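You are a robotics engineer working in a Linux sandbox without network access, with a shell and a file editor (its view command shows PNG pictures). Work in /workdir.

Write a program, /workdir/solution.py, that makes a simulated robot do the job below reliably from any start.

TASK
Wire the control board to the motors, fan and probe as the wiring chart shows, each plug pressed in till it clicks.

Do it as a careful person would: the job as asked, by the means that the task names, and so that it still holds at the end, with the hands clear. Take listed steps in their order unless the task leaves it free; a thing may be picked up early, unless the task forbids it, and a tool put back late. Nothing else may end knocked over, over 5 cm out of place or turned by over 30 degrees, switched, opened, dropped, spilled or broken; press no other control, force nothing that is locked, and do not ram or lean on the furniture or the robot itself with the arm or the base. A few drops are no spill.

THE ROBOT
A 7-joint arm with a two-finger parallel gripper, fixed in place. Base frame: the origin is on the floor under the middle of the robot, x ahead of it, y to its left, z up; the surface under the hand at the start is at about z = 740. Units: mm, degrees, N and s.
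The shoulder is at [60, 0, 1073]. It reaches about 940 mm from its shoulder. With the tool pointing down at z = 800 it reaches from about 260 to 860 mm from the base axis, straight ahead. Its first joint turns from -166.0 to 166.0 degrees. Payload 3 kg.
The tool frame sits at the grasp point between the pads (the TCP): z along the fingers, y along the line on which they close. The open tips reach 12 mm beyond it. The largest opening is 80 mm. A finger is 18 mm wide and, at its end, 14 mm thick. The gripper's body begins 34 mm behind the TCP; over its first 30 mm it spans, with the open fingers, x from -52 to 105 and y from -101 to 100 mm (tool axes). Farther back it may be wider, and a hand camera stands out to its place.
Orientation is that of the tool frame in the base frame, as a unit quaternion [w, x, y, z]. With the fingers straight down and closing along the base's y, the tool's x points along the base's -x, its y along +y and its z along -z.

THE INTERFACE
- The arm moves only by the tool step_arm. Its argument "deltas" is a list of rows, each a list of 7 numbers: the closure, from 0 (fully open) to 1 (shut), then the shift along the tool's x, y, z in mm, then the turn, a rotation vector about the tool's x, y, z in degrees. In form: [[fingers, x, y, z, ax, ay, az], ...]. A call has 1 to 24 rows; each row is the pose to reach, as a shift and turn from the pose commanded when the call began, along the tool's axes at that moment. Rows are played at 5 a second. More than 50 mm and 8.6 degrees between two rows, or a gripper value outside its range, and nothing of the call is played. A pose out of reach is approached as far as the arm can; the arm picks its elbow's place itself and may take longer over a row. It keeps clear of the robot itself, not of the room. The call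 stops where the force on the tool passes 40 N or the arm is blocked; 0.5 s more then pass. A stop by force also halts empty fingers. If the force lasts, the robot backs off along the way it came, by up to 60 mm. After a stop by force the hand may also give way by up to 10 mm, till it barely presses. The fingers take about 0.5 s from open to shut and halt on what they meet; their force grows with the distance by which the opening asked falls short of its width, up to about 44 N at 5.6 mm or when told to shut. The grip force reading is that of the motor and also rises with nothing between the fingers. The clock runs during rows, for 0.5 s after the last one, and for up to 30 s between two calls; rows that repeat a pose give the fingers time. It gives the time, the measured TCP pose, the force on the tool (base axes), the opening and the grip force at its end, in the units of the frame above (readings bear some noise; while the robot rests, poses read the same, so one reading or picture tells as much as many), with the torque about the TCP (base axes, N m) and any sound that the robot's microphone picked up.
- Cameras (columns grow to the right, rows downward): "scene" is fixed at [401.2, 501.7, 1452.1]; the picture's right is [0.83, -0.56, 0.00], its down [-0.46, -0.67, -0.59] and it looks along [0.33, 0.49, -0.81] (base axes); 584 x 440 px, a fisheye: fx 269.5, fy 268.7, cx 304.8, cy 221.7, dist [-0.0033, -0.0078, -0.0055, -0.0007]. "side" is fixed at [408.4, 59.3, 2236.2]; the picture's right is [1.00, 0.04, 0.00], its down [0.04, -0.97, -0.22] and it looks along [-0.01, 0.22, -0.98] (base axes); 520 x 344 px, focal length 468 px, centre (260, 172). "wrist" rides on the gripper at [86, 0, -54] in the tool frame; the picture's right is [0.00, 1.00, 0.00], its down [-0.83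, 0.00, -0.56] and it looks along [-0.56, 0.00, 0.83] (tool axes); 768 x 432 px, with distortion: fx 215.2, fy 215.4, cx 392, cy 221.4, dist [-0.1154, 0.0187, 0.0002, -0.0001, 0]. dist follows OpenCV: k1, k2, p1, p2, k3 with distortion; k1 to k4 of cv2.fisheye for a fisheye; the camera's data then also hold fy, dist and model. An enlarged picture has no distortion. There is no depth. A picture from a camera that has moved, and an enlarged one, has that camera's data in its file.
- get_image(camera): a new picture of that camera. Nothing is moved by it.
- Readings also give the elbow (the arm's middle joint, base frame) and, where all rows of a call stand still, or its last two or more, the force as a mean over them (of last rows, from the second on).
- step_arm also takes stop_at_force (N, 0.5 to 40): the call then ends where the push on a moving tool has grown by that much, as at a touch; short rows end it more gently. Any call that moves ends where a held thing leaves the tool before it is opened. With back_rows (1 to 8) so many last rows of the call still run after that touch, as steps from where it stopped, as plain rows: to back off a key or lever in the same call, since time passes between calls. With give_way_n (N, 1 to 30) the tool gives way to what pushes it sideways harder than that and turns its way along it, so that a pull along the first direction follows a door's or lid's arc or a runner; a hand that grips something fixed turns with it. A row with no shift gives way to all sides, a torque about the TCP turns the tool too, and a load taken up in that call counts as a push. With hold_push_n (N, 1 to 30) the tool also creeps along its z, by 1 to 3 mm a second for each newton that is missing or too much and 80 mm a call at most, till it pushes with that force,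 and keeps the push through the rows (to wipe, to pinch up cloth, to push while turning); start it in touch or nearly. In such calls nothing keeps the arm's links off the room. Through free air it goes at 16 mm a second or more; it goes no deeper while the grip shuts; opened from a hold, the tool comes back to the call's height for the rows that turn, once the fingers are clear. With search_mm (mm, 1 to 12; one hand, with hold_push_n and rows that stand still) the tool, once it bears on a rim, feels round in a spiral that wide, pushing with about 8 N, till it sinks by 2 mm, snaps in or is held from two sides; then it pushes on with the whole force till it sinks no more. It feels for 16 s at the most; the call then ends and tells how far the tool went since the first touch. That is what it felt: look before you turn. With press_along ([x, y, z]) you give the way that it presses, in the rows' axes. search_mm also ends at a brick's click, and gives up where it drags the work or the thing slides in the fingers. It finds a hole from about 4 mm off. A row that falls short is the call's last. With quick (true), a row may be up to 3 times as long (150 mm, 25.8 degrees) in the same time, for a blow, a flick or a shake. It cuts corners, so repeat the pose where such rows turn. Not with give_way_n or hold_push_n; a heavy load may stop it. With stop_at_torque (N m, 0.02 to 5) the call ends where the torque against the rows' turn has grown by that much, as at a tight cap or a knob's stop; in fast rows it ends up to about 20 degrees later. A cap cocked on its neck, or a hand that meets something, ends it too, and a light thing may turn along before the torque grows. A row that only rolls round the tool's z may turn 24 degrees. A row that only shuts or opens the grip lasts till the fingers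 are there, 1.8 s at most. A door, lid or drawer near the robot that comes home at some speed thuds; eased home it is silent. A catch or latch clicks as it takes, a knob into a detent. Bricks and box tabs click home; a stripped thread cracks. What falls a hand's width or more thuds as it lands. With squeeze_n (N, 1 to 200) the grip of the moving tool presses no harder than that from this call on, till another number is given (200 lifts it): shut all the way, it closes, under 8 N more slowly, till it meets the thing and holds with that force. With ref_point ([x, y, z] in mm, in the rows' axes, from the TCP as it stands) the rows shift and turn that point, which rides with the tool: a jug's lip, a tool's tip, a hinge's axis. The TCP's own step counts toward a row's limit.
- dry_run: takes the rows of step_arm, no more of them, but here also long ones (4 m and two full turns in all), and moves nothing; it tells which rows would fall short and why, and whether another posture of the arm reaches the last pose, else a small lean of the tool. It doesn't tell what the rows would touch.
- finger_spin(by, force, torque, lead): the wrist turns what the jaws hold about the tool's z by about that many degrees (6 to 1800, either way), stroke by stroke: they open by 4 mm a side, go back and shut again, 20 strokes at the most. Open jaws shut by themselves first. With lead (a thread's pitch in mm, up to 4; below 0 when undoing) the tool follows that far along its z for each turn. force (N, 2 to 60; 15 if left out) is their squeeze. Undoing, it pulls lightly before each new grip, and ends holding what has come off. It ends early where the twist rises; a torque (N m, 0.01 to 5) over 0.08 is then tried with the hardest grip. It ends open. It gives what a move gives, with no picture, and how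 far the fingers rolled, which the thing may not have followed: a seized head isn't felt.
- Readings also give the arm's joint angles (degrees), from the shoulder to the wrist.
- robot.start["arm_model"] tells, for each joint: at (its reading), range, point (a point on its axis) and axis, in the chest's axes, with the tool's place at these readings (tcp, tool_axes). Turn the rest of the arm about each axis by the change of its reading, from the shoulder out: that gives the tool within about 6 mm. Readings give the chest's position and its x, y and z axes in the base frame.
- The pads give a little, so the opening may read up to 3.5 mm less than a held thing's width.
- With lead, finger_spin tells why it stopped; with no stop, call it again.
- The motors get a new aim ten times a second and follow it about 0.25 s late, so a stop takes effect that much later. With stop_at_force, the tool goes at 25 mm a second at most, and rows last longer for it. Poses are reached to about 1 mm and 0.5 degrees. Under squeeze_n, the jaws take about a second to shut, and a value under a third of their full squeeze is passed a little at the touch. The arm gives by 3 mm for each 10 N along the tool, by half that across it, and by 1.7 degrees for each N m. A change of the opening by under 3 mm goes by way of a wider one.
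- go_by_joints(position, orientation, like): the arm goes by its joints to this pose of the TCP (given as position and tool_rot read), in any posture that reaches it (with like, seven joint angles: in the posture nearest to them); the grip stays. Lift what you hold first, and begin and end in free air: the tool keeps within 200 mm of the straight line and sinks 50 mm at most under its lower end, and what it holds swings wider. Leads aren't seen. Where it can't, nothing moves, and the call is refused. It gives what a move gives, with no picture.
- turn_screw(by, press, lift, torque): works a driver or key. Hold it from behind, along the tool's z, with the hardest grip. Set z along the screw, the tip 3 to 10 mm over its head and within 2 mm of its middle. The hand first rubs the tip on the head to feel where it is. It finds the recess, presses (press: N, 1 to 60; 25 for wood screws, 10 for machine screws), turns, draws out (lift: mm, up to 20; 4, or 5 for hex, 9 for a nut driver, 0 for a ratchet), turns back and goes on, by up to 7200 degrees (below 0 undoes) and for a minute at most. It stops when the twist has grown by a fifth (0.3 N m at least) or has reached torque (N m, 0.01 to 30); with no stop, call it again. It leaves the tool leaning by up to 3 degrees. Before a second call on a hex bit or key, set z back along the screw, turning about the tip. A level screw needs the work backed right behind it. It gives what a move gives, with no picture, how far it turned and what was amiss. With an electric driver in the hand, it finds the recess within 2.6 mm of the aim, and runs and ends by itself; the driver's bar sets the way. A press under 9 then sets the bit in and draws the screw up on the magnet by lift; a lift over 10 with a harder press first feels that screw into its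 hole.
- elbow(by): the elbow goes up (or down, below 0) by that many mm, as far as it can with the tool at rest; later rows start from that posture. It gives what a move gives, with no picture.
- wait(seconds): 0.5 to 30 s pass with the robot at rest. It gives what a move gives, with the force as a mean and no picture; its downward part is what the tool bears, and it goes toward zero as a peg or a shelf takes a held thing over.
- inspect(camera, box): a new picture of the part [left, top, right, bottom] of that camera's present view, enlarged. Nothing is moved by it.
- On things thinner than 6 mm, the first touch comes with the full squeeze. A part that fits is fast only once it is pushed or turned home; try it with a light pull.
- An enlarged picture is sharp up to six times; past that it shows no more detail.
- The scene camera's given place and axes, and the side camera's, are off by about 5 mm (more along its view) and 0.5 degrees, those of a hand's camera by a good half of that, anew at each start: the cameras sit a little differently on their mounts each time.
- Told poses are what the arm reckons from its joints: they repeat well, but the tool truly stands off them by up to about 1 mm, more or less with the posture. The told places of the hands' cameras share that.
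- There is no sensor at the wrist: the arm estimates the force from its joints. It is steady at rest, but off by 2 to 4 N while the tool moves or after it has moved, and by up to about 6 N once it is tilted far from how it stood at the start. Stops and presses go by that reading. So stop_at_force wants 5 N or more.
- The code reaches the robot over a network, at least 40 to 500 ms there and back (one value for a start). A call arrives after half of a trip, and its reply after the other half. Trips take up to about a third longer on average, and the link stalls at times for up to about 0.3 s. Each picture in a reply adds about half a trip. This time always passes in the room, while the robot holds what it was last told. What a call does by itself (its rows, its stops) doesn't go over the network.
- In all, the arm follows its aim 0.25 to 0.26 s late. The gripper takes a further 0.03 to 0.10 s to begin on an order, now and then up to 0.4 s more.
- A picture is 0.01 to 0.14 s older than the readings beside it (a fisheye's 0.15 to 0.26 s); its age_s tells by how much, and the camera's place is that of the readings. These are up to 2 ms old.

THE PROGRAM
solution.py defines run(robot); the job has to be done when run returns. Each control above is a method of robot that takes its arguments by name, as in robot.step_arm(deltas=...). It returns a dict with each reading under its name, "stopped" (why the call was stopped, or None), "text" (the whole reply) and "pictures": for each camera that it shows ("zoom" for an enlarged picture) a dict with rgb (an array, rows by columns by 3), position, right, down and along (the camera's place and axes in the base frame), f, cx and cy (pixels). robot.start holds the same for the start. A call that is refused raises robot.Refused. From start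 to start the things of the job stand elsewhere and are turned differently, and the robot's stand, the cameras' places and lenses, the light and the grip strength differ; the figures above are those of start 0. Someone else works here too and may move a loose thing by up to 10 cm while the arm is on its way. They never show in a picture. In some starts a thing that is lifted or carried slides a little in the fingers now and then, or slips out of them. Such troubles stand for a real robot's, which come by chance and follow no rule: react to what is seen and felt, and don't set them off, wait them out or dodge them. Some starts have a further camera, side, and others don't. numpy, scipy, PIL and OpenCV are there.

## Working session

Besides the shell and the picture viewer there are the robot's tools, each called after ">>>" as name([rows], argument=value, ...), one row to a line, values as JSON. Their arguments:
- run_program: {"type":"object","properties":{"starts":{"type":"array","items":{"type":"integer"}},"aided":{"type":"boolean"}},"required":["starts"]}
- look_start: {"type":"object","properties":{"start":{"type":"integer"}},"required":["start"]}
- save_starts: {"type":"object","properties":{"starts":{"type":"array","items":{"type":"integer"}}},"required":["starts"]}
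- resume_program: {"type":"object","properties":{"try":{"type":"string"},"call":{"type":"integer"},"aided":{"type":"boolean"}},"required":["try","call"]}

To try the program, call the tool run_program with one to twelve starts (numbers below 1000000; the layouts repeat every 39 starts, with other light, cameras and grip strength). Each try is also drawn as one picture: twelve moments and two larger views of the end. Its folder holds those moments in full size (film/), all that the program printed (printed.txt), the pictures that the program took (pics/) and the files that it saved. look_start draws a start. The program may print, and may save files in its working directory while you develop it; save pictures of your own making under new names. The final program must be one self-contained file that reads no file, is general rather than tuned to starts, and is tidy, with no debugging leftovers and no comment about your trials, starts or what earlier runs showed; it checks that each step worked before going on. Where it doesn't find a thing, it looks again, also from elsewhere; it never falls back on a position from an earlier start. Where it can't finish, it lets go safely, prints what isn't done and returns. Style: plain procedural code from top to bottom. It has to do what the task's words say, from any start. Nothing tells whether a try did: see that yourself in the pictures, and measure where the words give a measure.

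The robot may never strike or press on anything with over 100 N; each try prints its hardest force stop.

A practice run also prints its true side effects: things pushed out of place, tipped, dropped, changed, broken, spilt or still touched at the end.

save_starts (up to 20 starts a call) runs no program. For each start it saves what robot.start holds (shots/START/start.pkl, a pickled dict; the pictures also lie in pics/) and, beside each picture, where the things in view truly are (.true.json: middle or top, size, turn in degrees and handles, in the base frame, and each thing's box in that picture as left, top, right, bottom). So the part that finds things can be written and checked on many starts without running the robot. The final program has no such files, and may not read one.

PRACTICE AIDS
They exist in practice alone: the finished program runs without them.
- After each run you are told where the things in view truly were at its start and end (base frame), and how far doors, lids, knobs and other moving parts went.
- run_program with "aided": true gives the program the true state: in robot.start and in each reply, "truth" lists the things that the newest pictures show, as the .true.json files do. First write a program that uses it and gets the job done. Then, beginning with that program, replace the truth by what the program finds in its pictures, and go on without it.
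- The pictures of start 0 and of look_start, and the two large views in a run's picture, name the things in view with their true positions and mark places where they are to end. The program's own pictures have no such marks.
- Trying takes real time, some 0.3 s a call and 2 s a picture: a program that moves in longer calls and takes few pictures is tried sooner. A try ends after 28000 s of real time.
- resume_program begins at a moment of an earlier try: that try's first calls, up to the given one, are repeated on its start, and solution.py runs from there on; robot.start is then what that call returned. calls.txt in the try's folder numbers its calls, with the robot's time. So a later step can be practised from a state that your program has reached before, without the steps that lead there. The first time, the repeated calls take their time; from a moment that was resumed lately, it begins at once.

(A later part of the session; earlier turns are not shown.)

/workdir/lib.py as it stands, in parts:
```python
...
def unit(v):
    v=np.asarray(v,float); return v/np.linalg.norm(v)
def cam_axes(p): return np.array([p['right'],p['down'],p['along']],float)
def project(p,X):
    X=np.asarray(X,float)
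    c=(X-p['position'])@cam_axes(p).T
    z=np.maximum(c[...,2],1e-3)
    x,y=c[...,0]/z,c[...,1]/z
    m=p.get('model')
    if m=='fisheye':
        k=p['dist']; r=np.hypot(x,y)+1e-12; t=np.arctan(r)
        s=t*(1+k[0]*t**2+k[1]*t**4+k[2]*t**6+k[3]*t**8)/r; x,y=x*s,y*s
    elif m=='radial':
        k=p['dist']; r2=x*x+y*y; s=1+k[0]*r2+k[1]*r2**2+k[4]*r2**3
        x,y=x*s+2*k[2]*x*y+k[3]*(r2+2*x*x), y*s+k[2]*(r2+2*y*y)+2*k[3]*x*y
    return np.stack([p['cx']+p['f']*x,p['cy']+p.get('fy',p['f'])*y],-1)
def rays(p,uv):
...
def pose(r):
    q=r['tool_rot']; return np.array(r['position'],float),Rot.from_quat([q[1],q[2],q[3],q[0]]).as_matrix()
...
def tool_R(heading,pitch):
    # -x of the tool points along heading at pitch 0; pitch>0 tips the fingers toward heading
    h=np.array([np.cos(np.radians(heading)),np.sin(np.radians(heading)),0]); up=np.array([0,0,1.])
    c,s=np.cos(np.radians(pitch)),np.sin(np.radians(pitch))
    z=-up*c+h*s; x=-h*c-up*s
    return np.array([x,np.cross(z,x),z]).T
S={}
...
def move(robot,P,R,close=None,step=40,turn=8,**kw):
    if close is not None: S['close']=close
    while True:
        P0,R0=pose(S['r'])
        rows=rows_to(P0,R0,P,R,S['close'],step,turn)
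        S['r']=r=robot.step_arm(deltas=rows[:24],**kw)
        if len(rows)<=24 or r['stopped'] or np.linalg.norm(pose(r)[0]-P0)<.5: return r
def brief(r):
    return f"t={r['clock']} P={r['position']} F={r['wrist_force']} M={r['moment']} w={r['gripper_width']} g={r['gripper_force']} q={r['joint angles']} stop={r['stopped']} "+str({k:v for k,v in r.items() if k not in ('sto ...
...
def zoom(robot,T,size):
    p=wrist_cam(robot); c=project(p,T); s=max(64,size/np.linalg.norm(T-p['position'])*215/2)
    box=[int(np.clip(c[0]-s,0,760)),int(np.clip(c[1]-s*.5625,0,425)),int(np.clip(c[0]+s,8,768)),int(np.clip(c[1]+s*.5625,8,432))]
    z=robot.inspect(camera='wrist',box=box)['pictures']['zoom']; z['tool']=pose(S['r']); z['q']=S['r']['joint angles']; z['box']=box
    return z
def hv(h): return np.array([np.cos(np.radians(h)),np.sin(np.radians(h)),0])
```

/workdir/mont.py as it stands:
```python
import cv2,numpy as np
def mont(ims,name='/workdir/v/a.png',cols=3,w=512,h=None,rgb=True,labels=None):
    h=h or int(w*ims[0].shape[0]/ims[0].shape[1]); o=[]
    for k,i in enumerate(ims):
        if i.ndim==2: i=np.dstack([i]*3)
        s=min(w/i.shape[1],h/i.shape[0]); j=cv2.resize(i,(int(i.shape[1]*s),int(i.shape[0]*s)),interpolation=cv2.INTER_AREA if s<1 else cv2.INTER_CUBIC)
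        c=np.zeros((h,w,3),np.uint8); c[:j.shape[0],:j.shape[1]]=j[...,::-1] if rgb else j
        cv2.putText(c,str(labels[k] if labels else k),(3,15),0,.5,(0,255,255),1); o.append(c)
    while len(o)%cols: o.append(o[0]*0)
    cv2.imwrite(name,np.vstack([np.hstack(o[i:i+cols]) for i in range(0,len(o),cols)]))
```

View /workdir/v/a.png

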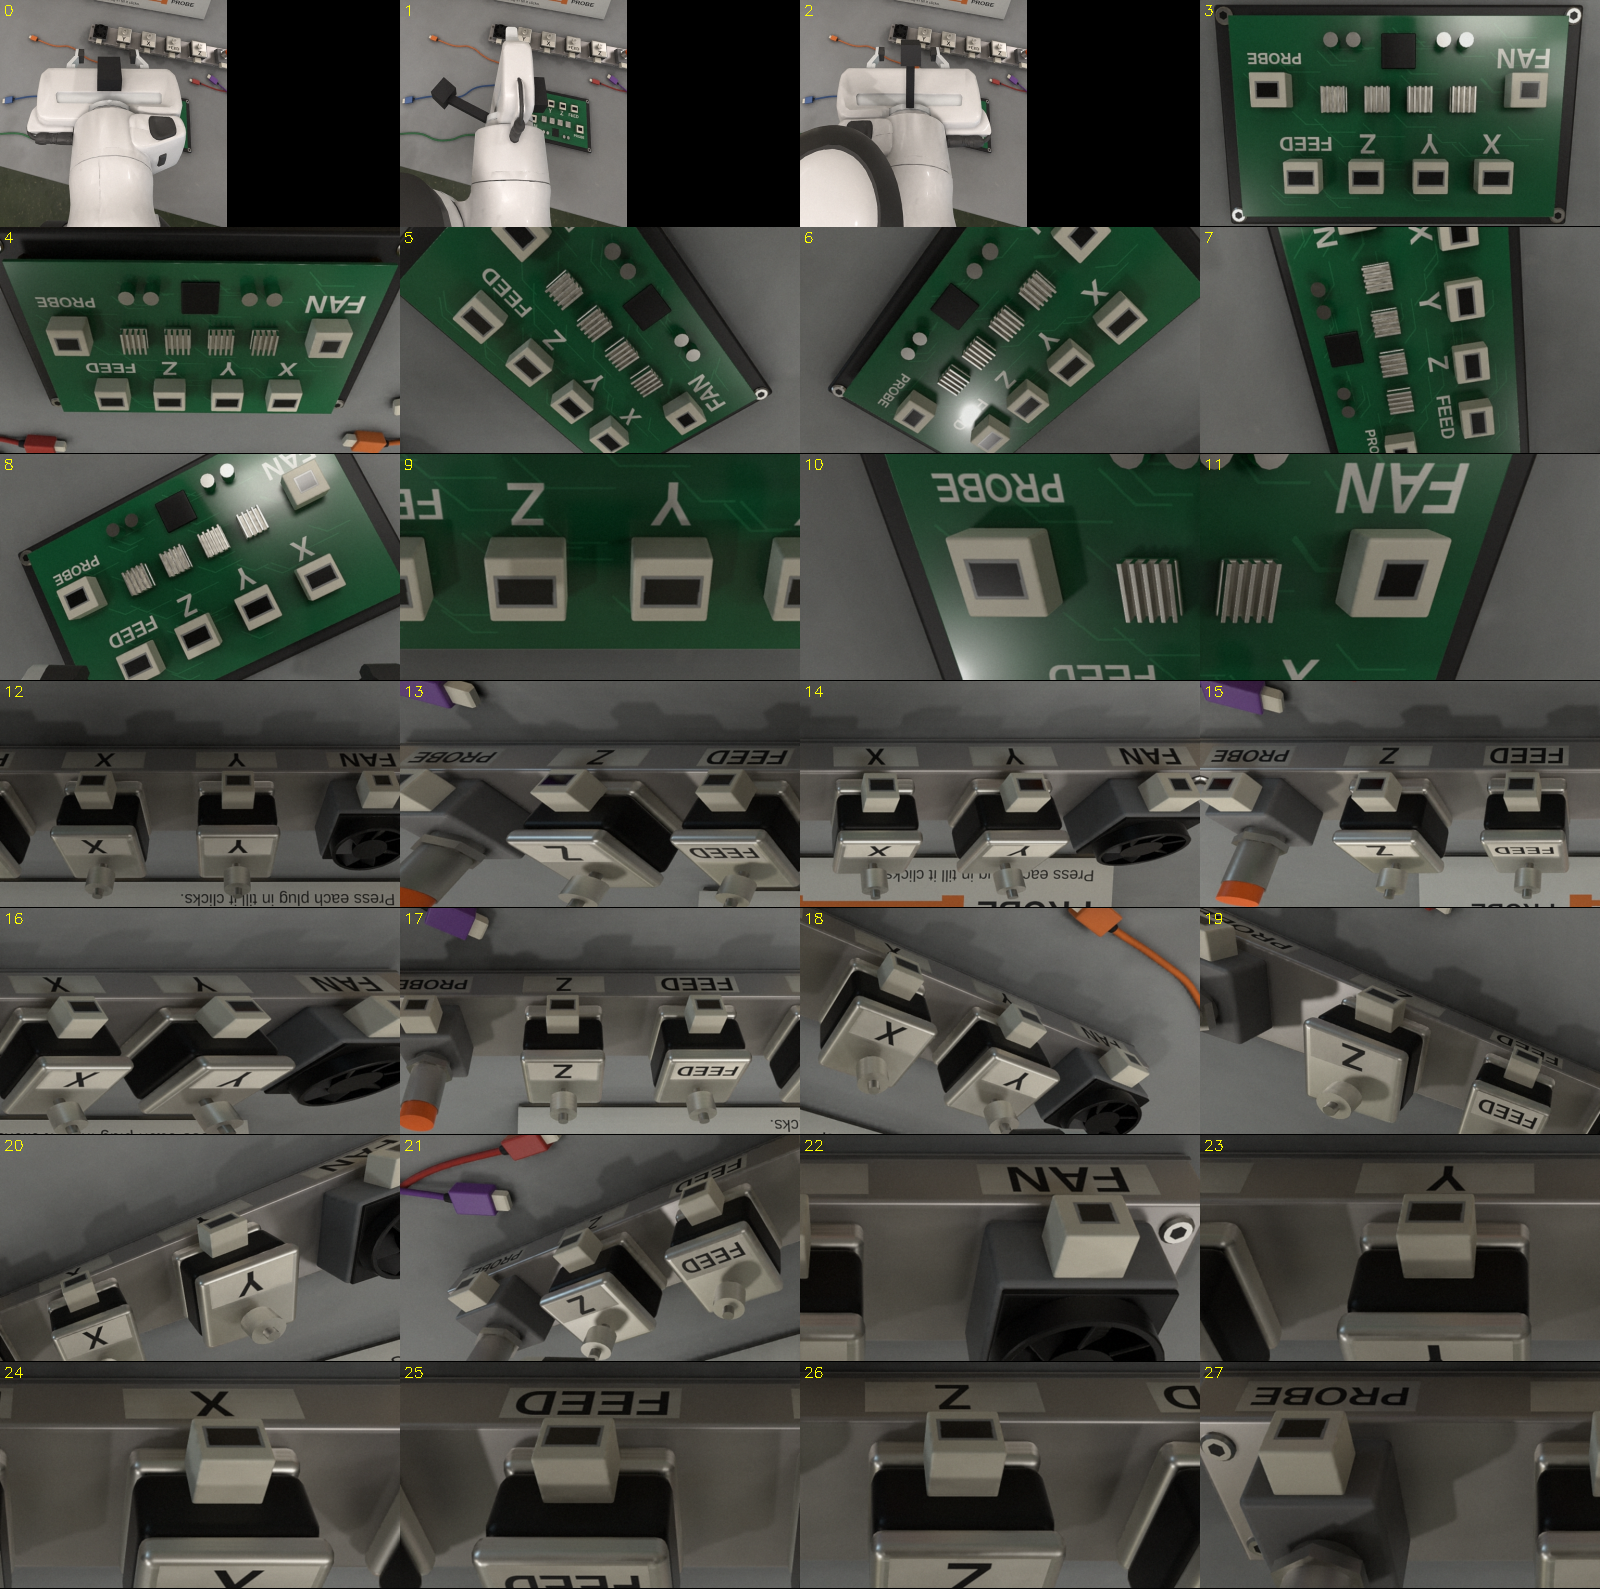

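View /workdir/v/b.png

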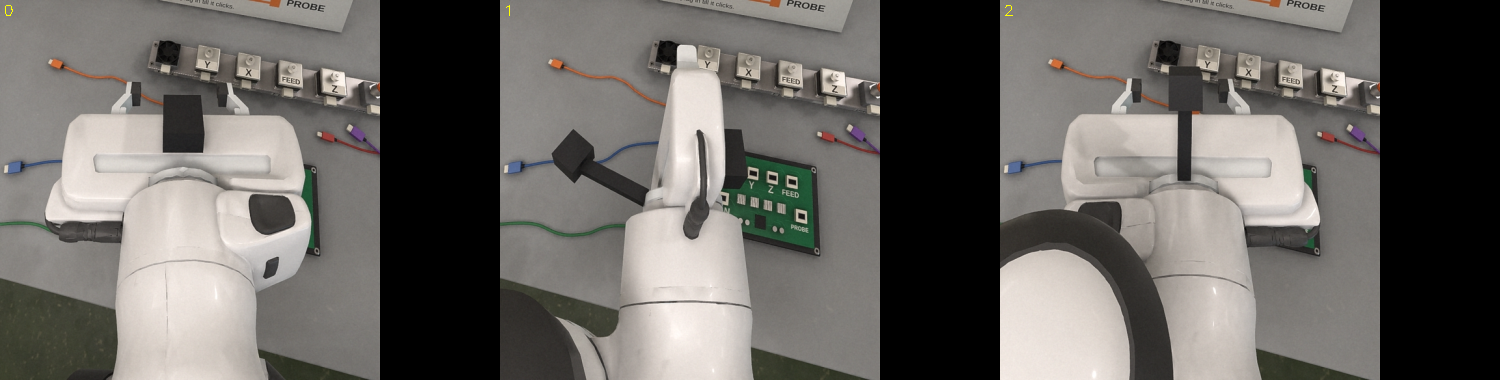

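```bash
cd /workdir; cat > m1.py <<'EOF'
from lib import *; from mont import *
from scipy.optimize import least_squares
from scipy import ndimage as ndi
np.set_printoptions(precision=2,suppress=True,linewidth=160)
o=pickle.load(open('runs/005_start0/out.pkl','rb'))
def mp(k,x,y):
    h,w=o[k]['rgb'].shape[:2]; s=min(400/w,227/h); return k,((x-400*(k%4))/s,(y-227*(k//4))/s)
def tri(*obs):
    A=np.zeros((3,3));b=np.zeros(3)
    for k,uv in obs:
        d=unit(rays(o[k],uv)[0]); M=np.eye(3)-np.outer(d,d); A+=M; b+=M@o[k]['position']
    return np.linalg.solve(A,b)
B=np.array([tri(mp(3,1495,178),mp(4,286,403),mp(6,1124,320)),tri(mp(3,1430,178),mp(4,228,403),mp(6,1072,366)),tri(mp(3,1366,178),mp(4,170,402),mp(6,1028,405)),tri(mp(3,1301,178),mp(4,112,402),mp(5,478,320)),tri(mp(3,1529,90),mp(4,332,346),mp(5,685,416)),tri(mp(3,1267,90),mp(4,66,344),mp(6,912,414))])
Rl=np.array([tri(mp(12,383,781),mp(14,1182,784),mp(22,1098,1212)),tri(mp(12,238,780),mp(14,1034,784),mp(16,246,1009)),tri(mp(12,92,780),mp(14,883,784),mp(16,86,1009)),tri(mp(15,1521,784),mp(17,713,1006),mp(13,716,780)),tri(mp(15,1369,784),mp(17,562,1006),mp(13,553,780)),tri(mp(15,1217,784),mp(17,410,1006),mp(27,1300,1428))])
if __name__=='__main__':
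  for X in (B,Rl):
    ex=unit((X[3]-X[0])*[1,1,0]); F=np.array([ex,np.cross([0,0,1],ex),[0,0,1]]); c=X[:4].mean(0) if X is B else X.mean(0)
    print(c,np.degrees(np.arctan2(ex[1],ex[0])));print((X-c)@F.T)
def frame(a): return Rot.from_euler('z',a,degrees=True).as_matrix()
def cor(p,e):
    A=cam_axes(p); A2=Rot.from_rotvec(e[3:6],degrees=True).as_matrix().T@A
    return dict(p,position=p['position']+e[:3]@A,right=A2[0],down=A2[1],along=A2[2])
def sock(x,i):
    c=x[6+3*i:9+3*i]; F=frame(x[42+(i>=6)]); w,h=x[44+2*i:46+2*i]
    u=F[:,0]; v=F[:,1] if i<6 else F[:,2]
    t=np.linspace(-.75,.75,8)[:,None]
    P=np.vstack([c+u*w/2+v*t*h/2,c-u*w/2+v*t*h/2,c+v*h/2+u*t*w/2,c-v*h/2+u*t*w/2])
    N=np.repeat([u,-u,v,-v],8,0); T=np.repeat([v,v,u,u],8,0)
    return P,N,T
W=[12,12,12,12,8,10,8,12,12,12,12,10]
x=np.r_[np.zeros(6),B.ravel(),Rl.ravel(),-44.3,-44.5,np.array([[w+.5,7.8] for w in W]).ravel()]
if __name__=='__main__':
  for rng in (2,1.2,.6,.35,.3):
    obs=[]
    for k,p in enumerate(o):
        if p['tag']=='hand': continue
        g=cv2.GaussianBlur(p['rgb'][...,0].astype(np.float32),(0,0),.7); pc=cor(p,x)
        for i in (range(6) if p['tag'][0]=='b' else range(6,12)):
            P,N,T=sock(x,i); s=np.linspace(-rng,rng,41)
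            uv=project(pc,P[:,None]+N[:,None]*s[:,None])
            if uv.min()<2 or uv[...,0].max()>g.shape[1]-3 or uv[...,1].max()>g.shape[0]-3: continue
            pr=ndi.map_coordinates(g,[uv[...,1],uv[...,0]],order=3)**2.2
            d=np.gradient(pr,axis=1); j=d.argmax(1); m=uv[np.arange(32),j]
            t=project(pc,P+T*.1)-project(pc,P); n=t[:,::-1]*[1,-1]/np.linalg.norm(t,axis=1)[:,None]
            obs.append((k,i,m,n))
    def res(x):
        cs={k:cor(o[k],x) for k in set(a[0] for a in obs)}; ss=[sock(x,i)[0] for i in range(12)]
        return np.concatenate([((project(cs[k],ss[i])-m)*n).sum(1)*np.linalg.norm(ss[i][0]-o[k]['position'])/o[k]['f'] for k,i,m,n in obs])
    r=least_squares(res,x,loss='soft_l1',f_scale=.1); x=r.x; print(rng,np.median(abs(r.fun)),x[:6])
  for X,a in ((x[6:24].reshape(6,3),x[42]),(x[24:42].reshape(6,3),x[43])):
    c=X[:4].mean(0) if a==x[42] else X.mean(0); print(c,a); print((X-c)@frame(a))
  print(x[44:].reshape(-1,2).T)
  f=r.fun.reshape(-1,4,8).mean(2)
  for k in range(3,len(o)): print(k,np.array([[a[:2].mean(),a[2:].mean()] for a,b in zip(f,obs) if b[0]==k]).T.ravel())
  np.save('m1.npy',x)
EOF
python3 m1.py
```

```text
[536.03 438.03 764.3 ] -45.0583656917991
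[[-46.85  -0.13  -0.12]
 [-15.71  -0.01   0.09]
 [ 15.15   0.27  -0.3 ]
 [ 47.41  -0.13   0.34]
 [-58.14 -41.87  -0.32]
 [ 60.07 -41.02   0.04]]
[619.48 520.53 775.56] -45.6281536620424
[[-181.     -1.02   -1.76]
 [-107.88   -1.97    0.15]
 [ -36.05   -0.83    0.18]
 [  35.1    -1.02    1.68]
 [ 108.08    1.46    0.52]
 [ 181.76    3.39   -0.77]]
2 0.10907247887854074 [ 0.    2.65  1.8   0.02 -0.08  0.29]
1.2 0.07819168299931356 [-0.36  3.38  2.8   0.08 -0.08  0.29]
0.6 0.07299879217659307 [-0.41  3.38  2.89  0.09 -0.08  0.29]
0.35 0.07192255641901694 [-0.41  3.37  2.89  0.08 -0.07  0.29]
0.3 0.07082929307449093 [-0.41  3.37  2.89  0.09 -0.07  0.29]
[537.91 438.11 768.24] -44.975093998370276
[[-44.91  -0.     0.2 ]
 [-14.99  -0.02   0.08]
 [ 14.96  -0.01  -0.01]
 [ 44.95   0.04  -0.27]
 [-57.92 -40.07   0.14]
 [ 57.97 -39.95  -0.08]]
[622.87 523.16 776.45] -45.01340708497855
[[-179.67    0.11   -0.08]
 [-107.92    0.21   -0.33]
 [ -36.      0.24   -0.4 ]
 [  35.83    0.43   -0.65]
 [ 107.94    0.68   -0.94]
 [ 179.82   -1.67    2.39]]
[[12.74 12.74 12.73 12.68  8.83 10.75  8.77 12.74 12.75 12.77 12.71 12.42]
 [ 7.74  7.77  7.79  7.75  7.82  7.74  7.56  7.77  7.82  7.78  7.82  7.63]]
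3 [ 0.05  0.07  0.06  0.12  0.04  0.02 -0.03 -0.07 -0.09 -0.1  -0.21 -0.12]
4 [0.03 0.05 0.06 0.09 0.03 0.01 0.08 0.07 0.1  0.03 0.01 0.03]
5 [-0.26 -0.28 -0.32 -0.24  0.11  0.09  0.03  0.06]
6 [-0.04 -0.02 -0.02 -0.08 -0.04 -0.17 -0.23 -0.24  0.18 -0.28]
7 [-0.04 -0.07 -0.   -0.04 -0.04 -0.01]
8 [-0.03  0.02  0.05  0.05  0.09  0.14  0.08  0.1   0.09  0.14]
9 [0.03 0.01 0.04 0.02]
10 [-0.12  0.08]
11 [0.   0.04]
12 [0.05 0.13 0.02 0.01 0.08 0.07]
13 [ 0.   -0.01 -0.01  0.01]
14 [0.08 0.22 0.17 0.   0.02 0.04]
15 [ 0.17  0.14  0.04 -0.04]
16 [-0.13 -0.07 -0.04 -0.04]
17 [-0.01 -0.2   0.01  0.02]
18 [-0.04  0.02  0.02  0.04 -0.03 -0.04]
19 [-0.02 -0.11  0.01  0.05]
20 [-0.01 -0.07 -0.   -0.03]
21 [ 0.02  0.03  0.03 -0.01  0.03 -0.11]
22 [-0.26 -0.01]
23 [-0.31 -0.03]
24 [-0.   -0.05]
25 [-0.09 -0.05]
26 [ 0.17 -0.01]
27 [-0.02  0.05]
```

```bash
cd /workdir; cat > e4.py <<'EOF'
UP=np.array([0,0,1.])
U=hv(-45); V=hv(45)
BO=np.array([537.9,438.1,768.2]); RO=np.array([622.9,523.3,776.2])
BS=dict(yellow=(-45,0),green=(-15,0),blue=(15,0),purple=(45,0),red=(-58,-40),orange=(58,-40))
RS=dict(red=-180,green=-108,yellow=-36,purple=36,blue=108,orange=180)
WD=dict(red=11,orange=13)
out=[]
def snap(robot,tag):
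    z=robot.inspect(camera='scene',box=[200,260,500,440])['pictures']['zoom']; z['tag']=tag; out.append(z)
def wz(robot,T,size,tag):
    z=zoom(robot,T,size); z['tag']=tag; out.append(z)
def plugs(robot,c):
    r=robot.get_image(camera='side')
    t=r['truth']; t=t['things'] if isinstance(t,dict) and 'things' in t else t
    L=[a for a in t if a['name']==c+' plug']; print([(a['centre'],a['yaw'],a.get('tilt'),a['foot_top_z']) for a in L]); return L
def pick(robot,a,c,head,p,back):
    n=hv(a['yaw']+90); C=np.array(a['centre'])-n*3.5
    R=tool_R(a['yaw']+90+head,p); s=np.sign(p)
    corner=R@np.array([9*s,0,12])
    G=C-n*back-corner; G[2]=740.8-corner[2]
    w=WD.get(c,15)
    P=pose(S['r'])[0]
    print(brief(move(robot,[*G[:2],900],R,1-(w+10)/80)))
    move(robot,G+UP*20,R); print(brief(move(robot,G,R,step=5,stop_at_force=8)),G)
    S['close']=1; S['r']=robot.step_arm(deltas=[[1,0,0,0,0,0,0]]*2); print('grip',brief(S['r']))
    P,R=pose(S['r']); C[2]=745
    hold=(R.T@(C+n*17-P)*[1,0,1],R.T@n)
    wz(robot,C,60,'grip')
    move(robot,G+UP*70,R,step=20); wz(robot,C+UP*70,60,'lift'); snap(robot,'lift')
    return hold
def insert(robot,hold,M,d,R):
    G=M-R@hold[0]
    print(brief(move(robot,[*(G-d*15)[:2],840],R,step=20,turn=6))); snap(robot,'over')
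    move(robot,G-d*10,R,step=15);wz(robot,M-d*10,70,'pre')
    move(robot,G-d*2,R);print(brief(move(robot,G-d*2,R)),G)
    for k in range(12):
        S['r']=r=robot.step_arm(deltas=[[1,*(R.T@d*1.5),0,0,0]]); print(k,round((pose(r)[0]-G)@d,1),brief(r))
        if 'click' in r['text'] or r['stopped']: print(r['text']); break
    wz(robot,M-d*10,70,'in')
def release(robot,c,back):
    S['close']=1-(WD.get(c,15)+2.5)/80
    S['r']=robot.step_arm(deltas=[[S['close'],0,0,0,0,0,0]]*2); print('open',brief(S['r']))
    P,R=pose(S['r']); print(brief(move(robot,P+back*30,R,step=10))); move(robot,P+back*30+UP*110,R)
def run(robot):
    S['r']=robot.start; S['close']=0.0
    try:
      for c in ['green','yellow','blue']:
        L=sorted(plugs(robot,c),key=lambda a:np.linalg.norm(a['centre']-BO))
        hold=pick(robot,L[0],c,180,-50,3)
        insert(robot,hold,BO+U*BS[c][0]+V*BS[c][1],-UP,tool_R(45,40)); release(robot,c,unit(UP-V))
        move(robot,[350,250,950],tool_R(45,0)); snap(robot,'done')
        L=sorted(plugs(robot,c),key=lambda a:np.linalg.norm(a['centre']-BO))
        hold=pick(robot,L[1],c,0,0,1)
        insert(robot,hold,RO+U*RS[c],V,tool_R(45,0)); release(robot,c,UP)
        move(robot,[350,250,950],tool_R(45,0)); snap(robot,'done'); plugs(robot,c)
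    finally: pickle.dump(out,open('out.pkl','wb'))
EOF
cat lib.py e4.py > solution.py
```

```text
(no output)
```

>>> run_program(starts=[0], aided=true)

```text
start 0: the program ran to its end; ended at 278 s after 203 calls; force stops 0; side effects: wb yellow lead a on the floor; wb yellow lead b on the floor; picture: runs/006_start0/film.png
truly, at the start (base frame, mm): yellow lead middle [748.0, 181.0, 742.0]; yellow plug middle [620.0, 235.0, 745.0], turned 67.0 degrees; yellow plug middle [875.0, 127.0, 745.0], turned -114.0 degrees; green lead middle [243.0, 562.0, 742.0]; green plug middle [130.0, 643.0, 745.0], turned 55.0 degrees; green plug middle [359.0, 486.0, 745.0], turned -125.0 degrees; blue lead middle [336.0, 613.0, 742.0]; blue plug middle [212.0, 675.0, 745.0], turned 64.0 degrees; blue plug middle [462.0, 555.0, 745.0], turned -116.0 degrees; purple lead middle [759.0, 262.0, 744.0]; purple plug middle [715.0, 393.0, 745.0], turned 13.0 degrees; purple plug middle [809.0, 133.0, 745.0], turned -161.0 degrees; red lead middle [766.0, 320.0, 742.0]; red plug middle [669.0, 418.0, 745.0], turned 38.0 degrees; red plug middle [863.0, 222.0, 745.0], turned -137.0 degrees; orange lead middle [424.0, 682.0, 742.0]
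truly, at the end (base frame, mm): yellow lead middle [406.0, 208.0, 5.0]; yellow plug middle [407.0, 73.0, 5.0], turned -16.0 degrees; green lead middle [548.0, 480.0, 783.0]; green plug middle [543.0, 593.0, 777.0], turned -30.0 degrees; green plug middle [528.0, 448.0, 775.0], turned 135.0 degrees; blue lead middle [615.0, 397.0, 773.0]; blue plug middle [696.0, 444.0, 776.0], turned -45.0 degrees; blue plug middle [657.0, 319.0, 751.0], turned -154.0 degrees; purple lead middle [733.0, 270.0, 743.0]; purple plug middle [712.0, 405.0, 745.0], turned 4.0 degrees; purple plug middle [777.0, 139.0, 745.0], turned -155.0 degrees; red lead middle [766.0, 320.0, 742.0]; red plug middle [669.0, 418.0, 745.0], turned 38.0 degrees; red plug middle [863.0, 222.0, 745.0], turned -137.0 degrees; orange lead middle [424.0, 682.0, 742.0]; orange plug middle [338.0, 791.0, 745.0], turned 37.0 degrees
06, 0.01, 0.03] w=14.1 g=43.9 q=[30.2, 51.8, 6.2, 73.9, -6.3, 54.4, -7.7] stop=None {}
t=254.8 P=[685.5, 433.4, 782.6] F=[-1.3, -1.6, 0.2] M=[0.34, -0.08, -0.01] w=13.9 g=43.8 q=[30.7, 61.2, 6.0, 65.8, -6.2, 53.3, -7.5] stop=None {} [686.78863642 434.45357169 783.26897088]
0 0.4 t=255.9 P=[686.7, 435.1, 783.7] F=[0.2, -1.7, 0.2] M=[0.33, 0.08, 0.0] w=13.9 g=43.7 q=[30.8, 61.5, 6.0, 65.0, -6.3, 53.7, -7.4] stop=None {}
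1 1.1 t=257.0 P=[687.4, 435.4, 782.7] F=[-0.5, -2.0, -1.5] M=[0.22, 0.06, 0.04] w=13.9 g=43.8 q=[30.9, 61.9, 6.0, 64.4, -6.3, 54.0, -7.4] stop=None {}
2 2.3 t=258.1 P=[688.1, 436.4, 782.7] F=[-1.4, -3.6, -0.3] M=[0.24, 0.03, 0.02] w=13.9 g=43.8 q=[30.9, 62.2, 6.0, 63.9, -6.3, 54.2, -7.4] stop=None {}
3 3.4 t=259.2 P=[689.1, 436.9, 782.7] F=[-5.2, -5.3, 0.6] M=[0.26, -0.05, 0.03] w=13.9 g=44.2 q=[30.9, 62.6, 6.0, 63.2, -6.2, 54.7, -7.5] stop=None {}
4 4.4 t=260.3 P=[689.8, 437.6, 782.7] F=[-6.6, -6.5, 1.9] M=[0.23, 0.0, 0.05] w=13.9 g=43.8 q=[31.0, 62.9, 6.0, 62.5, -6.2, 55.0, -7.6] stop=None {}
5 5.4 t=261.4 P=[690.6, 438.3, 782.7] F=[-8.8, -8.4, 1.9] M=[0.24, -0.06, 0.04] w=13.9 g=44.1 q=[31.0, 63.2, 6.0, 61.9, -6.2, 55.4, -7.6] stop=None {}
6 6.7 t=262.4 P=[691.4, 439.3, 782.8] F=[-7.1, -7.3, 1.7] M=[0.24, 0.03, 0.04] w=13.9 g=44.2 q=[31.1, 63.6, 6.0, 61.3, -6.2, 55.6, -7.6] stop=None {}
7 8.0 t=263.5 P=[692.3, 440.3, 782.8] F=[-7.9, -7.5, 1.7] M=[0.3, -0.05, 0.0] w=13.9 g=44.1 q=[31.2, 64.0, 6.0, 60.5, -6.2, 56.0, -7.6] stop=None {'heard': 'snap'}
8 8.6 t=264.6 P=[692.8, 440.6, 782.9] F=[-10.8, -9.8, 2.2] M=[0.24, 0.06, -0.02] w=13.9 g=44.5 q=[31.2, 64.4, 6.0, 59.8, -6.2, 56.5, -7.6] stop=None {}
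9 8.7 t=265.7 P=[692.9, 440.6, 782.9] F=[-14.2, -13.0, 3.9] M=[0.26, 0.03, -0.03] w=13.9 g=44.1 q=[31.2, 64.5, 6.0, 59.4, -6.2, 56.8, -7.6] stop=None {}
10 8.8 t=266.8 P=[693.0, 440.7, 782.9] F=[-19.8, -18.1, 6.9] M=[0.22, 0.11, -0.03] w=13.9 g=44.5 q=[31.3, 64.8, 6.0, 58.8, -6.2, 57.3, -7.6] stop=None {}
11 8.8 t=267.9 P=[693.0, 440.7, 782.9] F=[-22.7, -20.7, 7.9] M=[0.23, 0.08, -0.04] w=13.9 g=44.0 q=[31.3, 65.0, 6.0, 58.5, -6.2, 57.5, -7.6] stop=None {}
open t=270.6 P=[692.9, 440.6, 783.0] F=[-0.2, -1.5, 0.5] M=[0.24, 0.03, 0.0] w=18.0 g=0.0 q=[31.3, 64.6, 6.0, 59.2, -6.2, 57.1, -7.6] stop=None {}
t=272.1 P=[698.2, 446.4, 813.6] F=[-0.1, -0.7, -0.2] M=[0.08, -0.05, 0.08] w=18.0 g=0.0 q=[31.5, 62.7, 6.0, 58.1, -6.3, 59.5, -7.4] stop=None {}
[([696.0, 444.0, 776.0], -45.0, 90, [771.0, 781.0]), ([657.0, 319.0, 751.0], -154.0, 72, [738.0, 763.0])]
```

```bash
cd /workdir; sed 's/q=\[[^]]*\]//; s/stop=None {}//' runs/006_start0/printed.txt | cut -c1-200 | head -75; python3 -c "
from mont import *;import pickle
o=pickle.load(open('runs/006_start0/out.pkl','rb'))[:28]
mont([z['rgb'] for z in o],cols=4,w=400,h=227,labels=[z['tag'] for z in o])"
```

```text
[([130.0, 643.0, 745.0], 55.0, 90, [740.0, 750.0]), ([359.0, 486.0, 745.0], -125.0, 90, [740.0, 750.0])]
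t=5.1 P=[350.9, 491.6, 899.7] F=[-3.3, 1.7, -0.1] M=[-0.09, -0.26, -0.13] w=24.7 g=0.0  
t=8.7 P=[350.6, 491.4, 755.6] F=[-3.1, 1.9, 0.6] M=[-0.15, -0.19, -0.12] w=24.7 g=0.0   [350.88429631 491.6826769  755.4078513 ]
grip t=10.2 P=[350.5, 491.5, 755.7] F=[-2.9, 1.8, 0.5] M=[-0.15, -0.15, -0.13] w=13.9 g=44.1  
t=18.6 P=[519.9, 441.8, 840.6] F=[-0.6, -1.5, 0.0] M=[0.11, 0.12, 0.05] w=13.9 g=43.7  
t=23.5 P=[519.7, 440.8, 793.5] F=[0.1, -1.1, -1.4] M=[0.15, 0.16, 0.07] w=13.9 g=44.2   [519.77268741 441.18589085 791.84374905]
0 -0.6 t=24.6 P=[519.8, 440.9, 792.4] F=[0.6, -1.9, -0.7] M=[0.19, 0.2, 0.11] w=13.9 g=43.9  
1 0.4 t=25.7 P=[519.5, 440.8, 791.4] F=[0.3, -1.9, -0.7] M=[0.16, 0.16, 0.15] w=13.9 g=43.8  
2 1.7 t=26.8 P=[520.1, 441.5, 790.1] F=[2.2, 0.7, 3.2] M=[0.06, 0.15, 0.14] w=13.9 g=44.2  
3 1.8 t=27.8 P=[520.1, 441.5, 790.0] F=[1.8, 0.6, 4.1] M=[0.05, 0.14, 0.11] w=13.9 g=44.3  
4 2.2 t=28.9 P=[520.0, 441.5, 789.6] F=[0.7, 0.4, 6.3] M=[0.03, 0.11, 0.09] w=13.9 g=43.9  
5 3.4 t=30.0 P=[519.8, 441.6, 788.4] F=[0.6, 0.9, 7.7] M=[0.07, 0.1, 0.03] w=13.9 g=44.1  
6 4.1 t=31.1 P=[519.8, 441.7, 787.7] F=[1.0, 1.1, 9.2] M=[-0.03, 0.11, 0.01] w=13.9 g=44.3  
7 4.5 t=32.2 P=[519.7, 441.6, 787.3] F=[1.8, 2.0, 10.2] M=[0.11, 0.0, 0.07] w=13.9 g=43.9  
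8 7.2 t=33.3 P=[519.8, 441.6, 784.6] F=[2.8, 2.8, 6.9] M=[0.12, 0.03, 0.08] w=13.9 g=44.0  stop=None {'heard': 'snap'}
9 7.5 t=34.4 P=[519.8, 441.7, 784.3] F=[2.7, 2.2, 7.5] M=[0.19, 0.02, 0.09] w=13.9 g=43.7  
10 7.7 t=35.5 P=[519.8, 441.6, 784.1] F=[1.4, 0.8, 11.1] M=[0.24, 0.04, 0.09] w=13.9 g=43.7  
11 7.7 t=36.6 P=[519.8, 441.6, 784.1] F=[1.0, 0.4, 13.5] M=[0.26, 0.02, 0.11] w=13.9 g=43.9  
open t=39.3 P=[519.8, 441.6, 784.1] F=[-0.1, -1.1, -1.1] M=[0.09, 0.13, 0.04] w=18.0 g=0.1  
t=40.8 P=[504.0, 425.0, 797.7] F=[0.1, 0.1, -1.0] M=[0.11, 0.04, 0.05] w=18.0 g=0.0  
[([366.0, 566.0, 749.0], 103.0, 63, [737.0, 761.0]), ([527.0, 449.0, 775.0], 135.0, 1, [761.0, 788.0])]
t=50.9 P=[371.4, 567.2, 899.3] F=[-0.5, 0.5, 0.3] M=[-0.03, -0.08, 0.03] w=25.0 g=0.2  
t=54.2 P=[369.9, 567.6, 753.1] F=[0.3, -1.6, 0.6] M=[0.25, 0.12, -0.03] w=25.0 g=0.0   [370.38466529 567.01227974 752.8       ]
grip t=55.7 P=[369.8, 567.8, 752.8] F=[0.2, -1.2, 0.5] M=[0.2, 0.1, 0.01] w=14.5 g=43.6  
t=65.9 P=[523.4, 576.5, 840.0] F=[0.0, -1.1, 0.1] M=[0.23, 0.07, 0.06] w=14.5 g=44.4  
t=71.0 P=[532.6, 586.7, 784.8] F=[-0.9, -1.2, -0.8] M=[0.18, -0.13, 0.02] w=14.5 g=44.4   [534.0787603  587.21382504 783.97649265]
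0 -0.5 t=72.0 P=[533.8, 586.8, 784.1] F=[-0.6, -0.3, 1.4] M=[0.06, -0.14, 0.02] w=14.5 g=43.8  
1 1.6 t=73.1 P=[535.2, 588.4, 784.2] F=[0.1, -1.2, 0.3] M=[0.14, -0.04, 0.07] w=14.5 g=44.1  
2 3.0 t=74.2 P=[535.9, 589.6, 785.5] F=[-0.3, -2.6, 2.7] M=[0.24, -0.04, 0.02] w=14.3 g=44.2  
3 3.6 t=75.3 P=[536.4, 590.0, 785.6] F=[-2.4, -4.3, 3.4] M=[0.17, -0.1, 0.0] w=14.3 g=43.9  
4 4.1 t=76.3 P=[536.7, 590.4, 785.6] F=[-4.4, -6.3, 4.7] M=[0.16, -0.14, 0.0] w=14.3 g=43.7  
5 4.7 t=77.4 P=[537.2, 590.8, 785.4] F=[-8.1, -8.6, 5.1] M=[0.13, -0.16, 0.06] w=14.3 g=44.0  
6 5.3 t=78.5 P=[537.6, 591.2, 785.3] F=[-11.4, -11.8, 6.6] M=[0.03, -0.17, 0.06] w=14.3 g=43.5  
7 5.9 t=79.6 P=[537.9, 591.7, 785.4] F=[-13.6, -14.7, 8.0] M=[0.02, -0.17, 0.05] w=14.3 g=44.2  
8 6.2 t=80.7 P=[538.1, 591.9, 785.3] F=[-15.7, -18.0, 9.5] M=[0.04, -0.16, 0.04] w=14.3 g=44.3  
9 6.5 t=81.8 P=[538.3, 592.2, 785.2] F=[-17.6, -21.0, 10.5] M=[-0.01, -0.09, 0.05] w=14.3 g=43.7  
10 7.4 t=82.9 P=[538.8, 592.9, 784.8] F=[-19.6, -21.6, 10.7] M=[0.11, -0.12, 0.16] w=14.3 g=44.2  
11 7.9 t=84.0 P=[539.2, 593.2, 784.5] F=[-24.0, -27.2, 12.9] M=[0.15, -0.11, 0.11] w=14.3 g=43.8  stop=None {'heard': 'snap'}
open t=87.1 P=[539.1, 593.1, 784.5] F=[-0.4, -1.1, -0.5] M=[0.24, -0.07, -0.03] w=17.2 g=0.0  
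t=88.6 P=[545.7, 599.0, 813.9] F=[0.0, -1.4, 0.0] M=[0.19, 0.07, 0.0] w=17.2 g=0.0  
[([541.0, 594.0, 777.0], -44.0, 85, [771.0, 783.0]), ([528.0, 449.0, 775.0], 135.0, 1, [761.0, 788.0])]
[([620.0, 235.0, 745.0], 67.0, 90, [740.0, 750.0]), ([875.0, 127.0, 745.0], -114.0, 90, [740.0, 750.0])]
t=97.9 P=[628.3, 231.8, 899.3] F=[1.0, -2.3, -0.8] M=[0.24, 0.12, 0.03] w=25.2 g=0.1  
t=101.5 P=[628.5, 230.9, 755.0] F=[1.4, -2.8, -0.1] M=[0.2, 0.1, -0.09] w=25.2 g=0.1   [629.11985105 231.1288529  755.4078513 ]
grip t=103.0 P=[628.5, 231.1, 755.1] F=[1.8, -2.8, -0.7] M=[0.25, 0.19, -0.11] w=13.9 g=43.9  
t=111.0 P=[498.9, 462.4, 839.5] F=[-0.4, -0.7, -0.7] M=[0.05, 0.09, 0.04] w=13.9 g=44.2  
t=115.9 P=[499.2, 462.6, 792.4] F=[-0.6, 0.0, 0.8] M=[-0.05, 0.14, -0.03] w=13.9 g=43.3   [498.94278388 462.78239419 791.0518556 ]
0 -0.4 t=117.0 P=[499.4, 463.0, 791.5] F=[0.4, 0.1, 0.0] M=[0.1, 0.09, -0.02] w=13.9 g=44.4  
1 1.3 t=118.1 P=[499.0, 463.5, 789.8] F=[2.5, 2.3, -0.7] M=[0.17, 0.04, -0.04] w=13.9 g=43.8  
2 1.7 t=119.2 P=[499.0, 463.5, 789.4] F=[2.6, 0.7, 2.7] M=[0.24, 0.07, 0.05] w=13.9 g=44.1  
3 2.2 t=120.3 P=[498.8, 463.4, 788.9] F=[1.5, -0.3, 4.4] M=[0.32, -0.02, 0.04] w=13.9 g=43.8  
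4 3.1 t=121.4 P=[499.0, 463.4, 788.0] F=[0.6, -0.8, 6.1] M=[0.34, -0.04, -0.01] w=13.9 g=44.6  
5 3.5 t=122.5 P=[499.0, 463.4, 787.6] F=[-0.3, -1.3, 7.3] M=[0.3, -0.06, 0.01] w=13.9 g=43.8  
6 4.0 t=123.5 P=[499.0, 463.2, 787.1] F=[-0.6, -1.5, 8.6] M=[0.3, -0.06, 0.01] w=13.9 g=43.9  
7 4.4 t=124.6 P=[499.0, 463.2, 786.7] F=[-1.0, -1.4, 10.0] M=[0.29, -0.04, 0.04] w=13.9 g=43.8  
8 7.4 t=125.7 P=[499.1, 463.3, 783.7] F=[0.0, -1.3, 7.3] M=[0.35, 0.0, 0.15] w=13.9 g=43.6  stop=None {'heard': 'snap'}
9 7.9 t=126.8 P=[499.0, 463.3, 783.2] F=[-1.2, -2.4, 9.0] M=[0.43, -0.06, 0.12] w=13.9 g=44.1  
10 8.1 t=127.9 P=[498.9, 463.3, 783.0] F=[-1.5, -2.6, 11.6] M=[0.35, -0.04, 0.11] w=13.9 g=43.9  
11 8.1 t=129.0 P=[498.9, 463.3, 783.0] F=[-2.0, -3.0, 13.3] M=[0.37, -0.09, 0.09] w=13.9 g=43.8  
open t=131.3 P=[498.7, 463.3, 783.0] F=[-0.7, -1.8, -1.0] M=[0.29, 0.06, 0.15] w=17.9 g=0.0  
t=132.7 P=[483.8, 447.9, 796.4] F=[1.2, -1.4, -0.1] M=[0.08, 0.21, 0.1] w=18.0 g=0.0  
[([506.0, 471.0, 774.0], 134.0, 0, [761.0, 788.0]), ([669.0, 351.0, 751.0], 154.0, 60, [737.0, 764.0])]
t=142.9 P=[671.4, 355.8, 899.7] F=[-0.3, -0.5, 0.5] M=[0.1, -0.08, 0.08] w=25.0 g=0.1  
t=146.4 P=[671.6, 354.6, 764.1] F=[-1.1, -2.0, 1.9] M=[0.15, -0.1, -0.03] w=25.0 g=0.0  stop=stopped in row 4: the force on the tool changed by as much as was asked; the commanded pose now lies on the
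grip t=147.9 P=[671.5, 354.5, 764.4] F=[-0.3, -1.9, -0.1] M=[0.2, -0.07, -0.06] w=18.7 g=43.5  
t=158.3 P=[574.6, 525.5, 840.1] F=[-0.6, -1.5, -0.7] M=[0.22, -0.04, 0.09] w=18.9 g=43.9  
t=163.1 P=[583.5, 535.3, 795.3] F=[-1.1, -1.5, 0.4] M=[0.09, -0.17, -0.05] w=18.9 g=44.3   [584.91213291 536.22382116 795.61758969]
0 0.4 t=164.2 P=[585.4, 536.3, 795.1] F=[-1.3, -1.0, 0.1] M=[0.08, -0.17, -0.06] w=18.9 g=44.1  
1 1.3 t=165.2 P=[586.0, 537.0, 795.2] F=[-1.9, -0.6, -0.6] M=[0.08, -0.26, -0.03] w=18.9 g=43.7  
2 3.0 t=166.3 P=[586.8, 538.6, 795.6] F=[-1.5, -1.0, -0.9] M=[0.11, -0.16, 0.01] w=18.9 g=43.7  
3 4.7 t=167.4 P=[588.8, 539.0, 795.7] F=[-1.4, -1.1, 0.3] M=[0.1, -0.16, 0.03] w=18.9 g=43.7  
4 6.5 t=168.5 P=[589.2, 541.1, 795.2] F=[-1.3, -1.4, 0.1] M=[0.1, -0.12, 0.05] w=18.9 g=44.1  
5 7.3 t=169.6 P=[589.8, 541.7, 795.5] F=[-0.9, -1.5, -0.1] M=[0.13, -0.05, 0.07] w=18.9 g=43.9  
6 9.2 t=170.7 P=[591.5, 542.7, 795.7] F=[-1.2, -2.3, 0.0] M=[0.08, -0.07, 0.12] w=18.9 g=44.7  
7 9.3 t=171.7 P=[591.5, 542.8, 795.6] F=[-3.1, -3.9, 0.3] M=[0.03, -0.07, 0.09] w=18.9 g=44.1  
```

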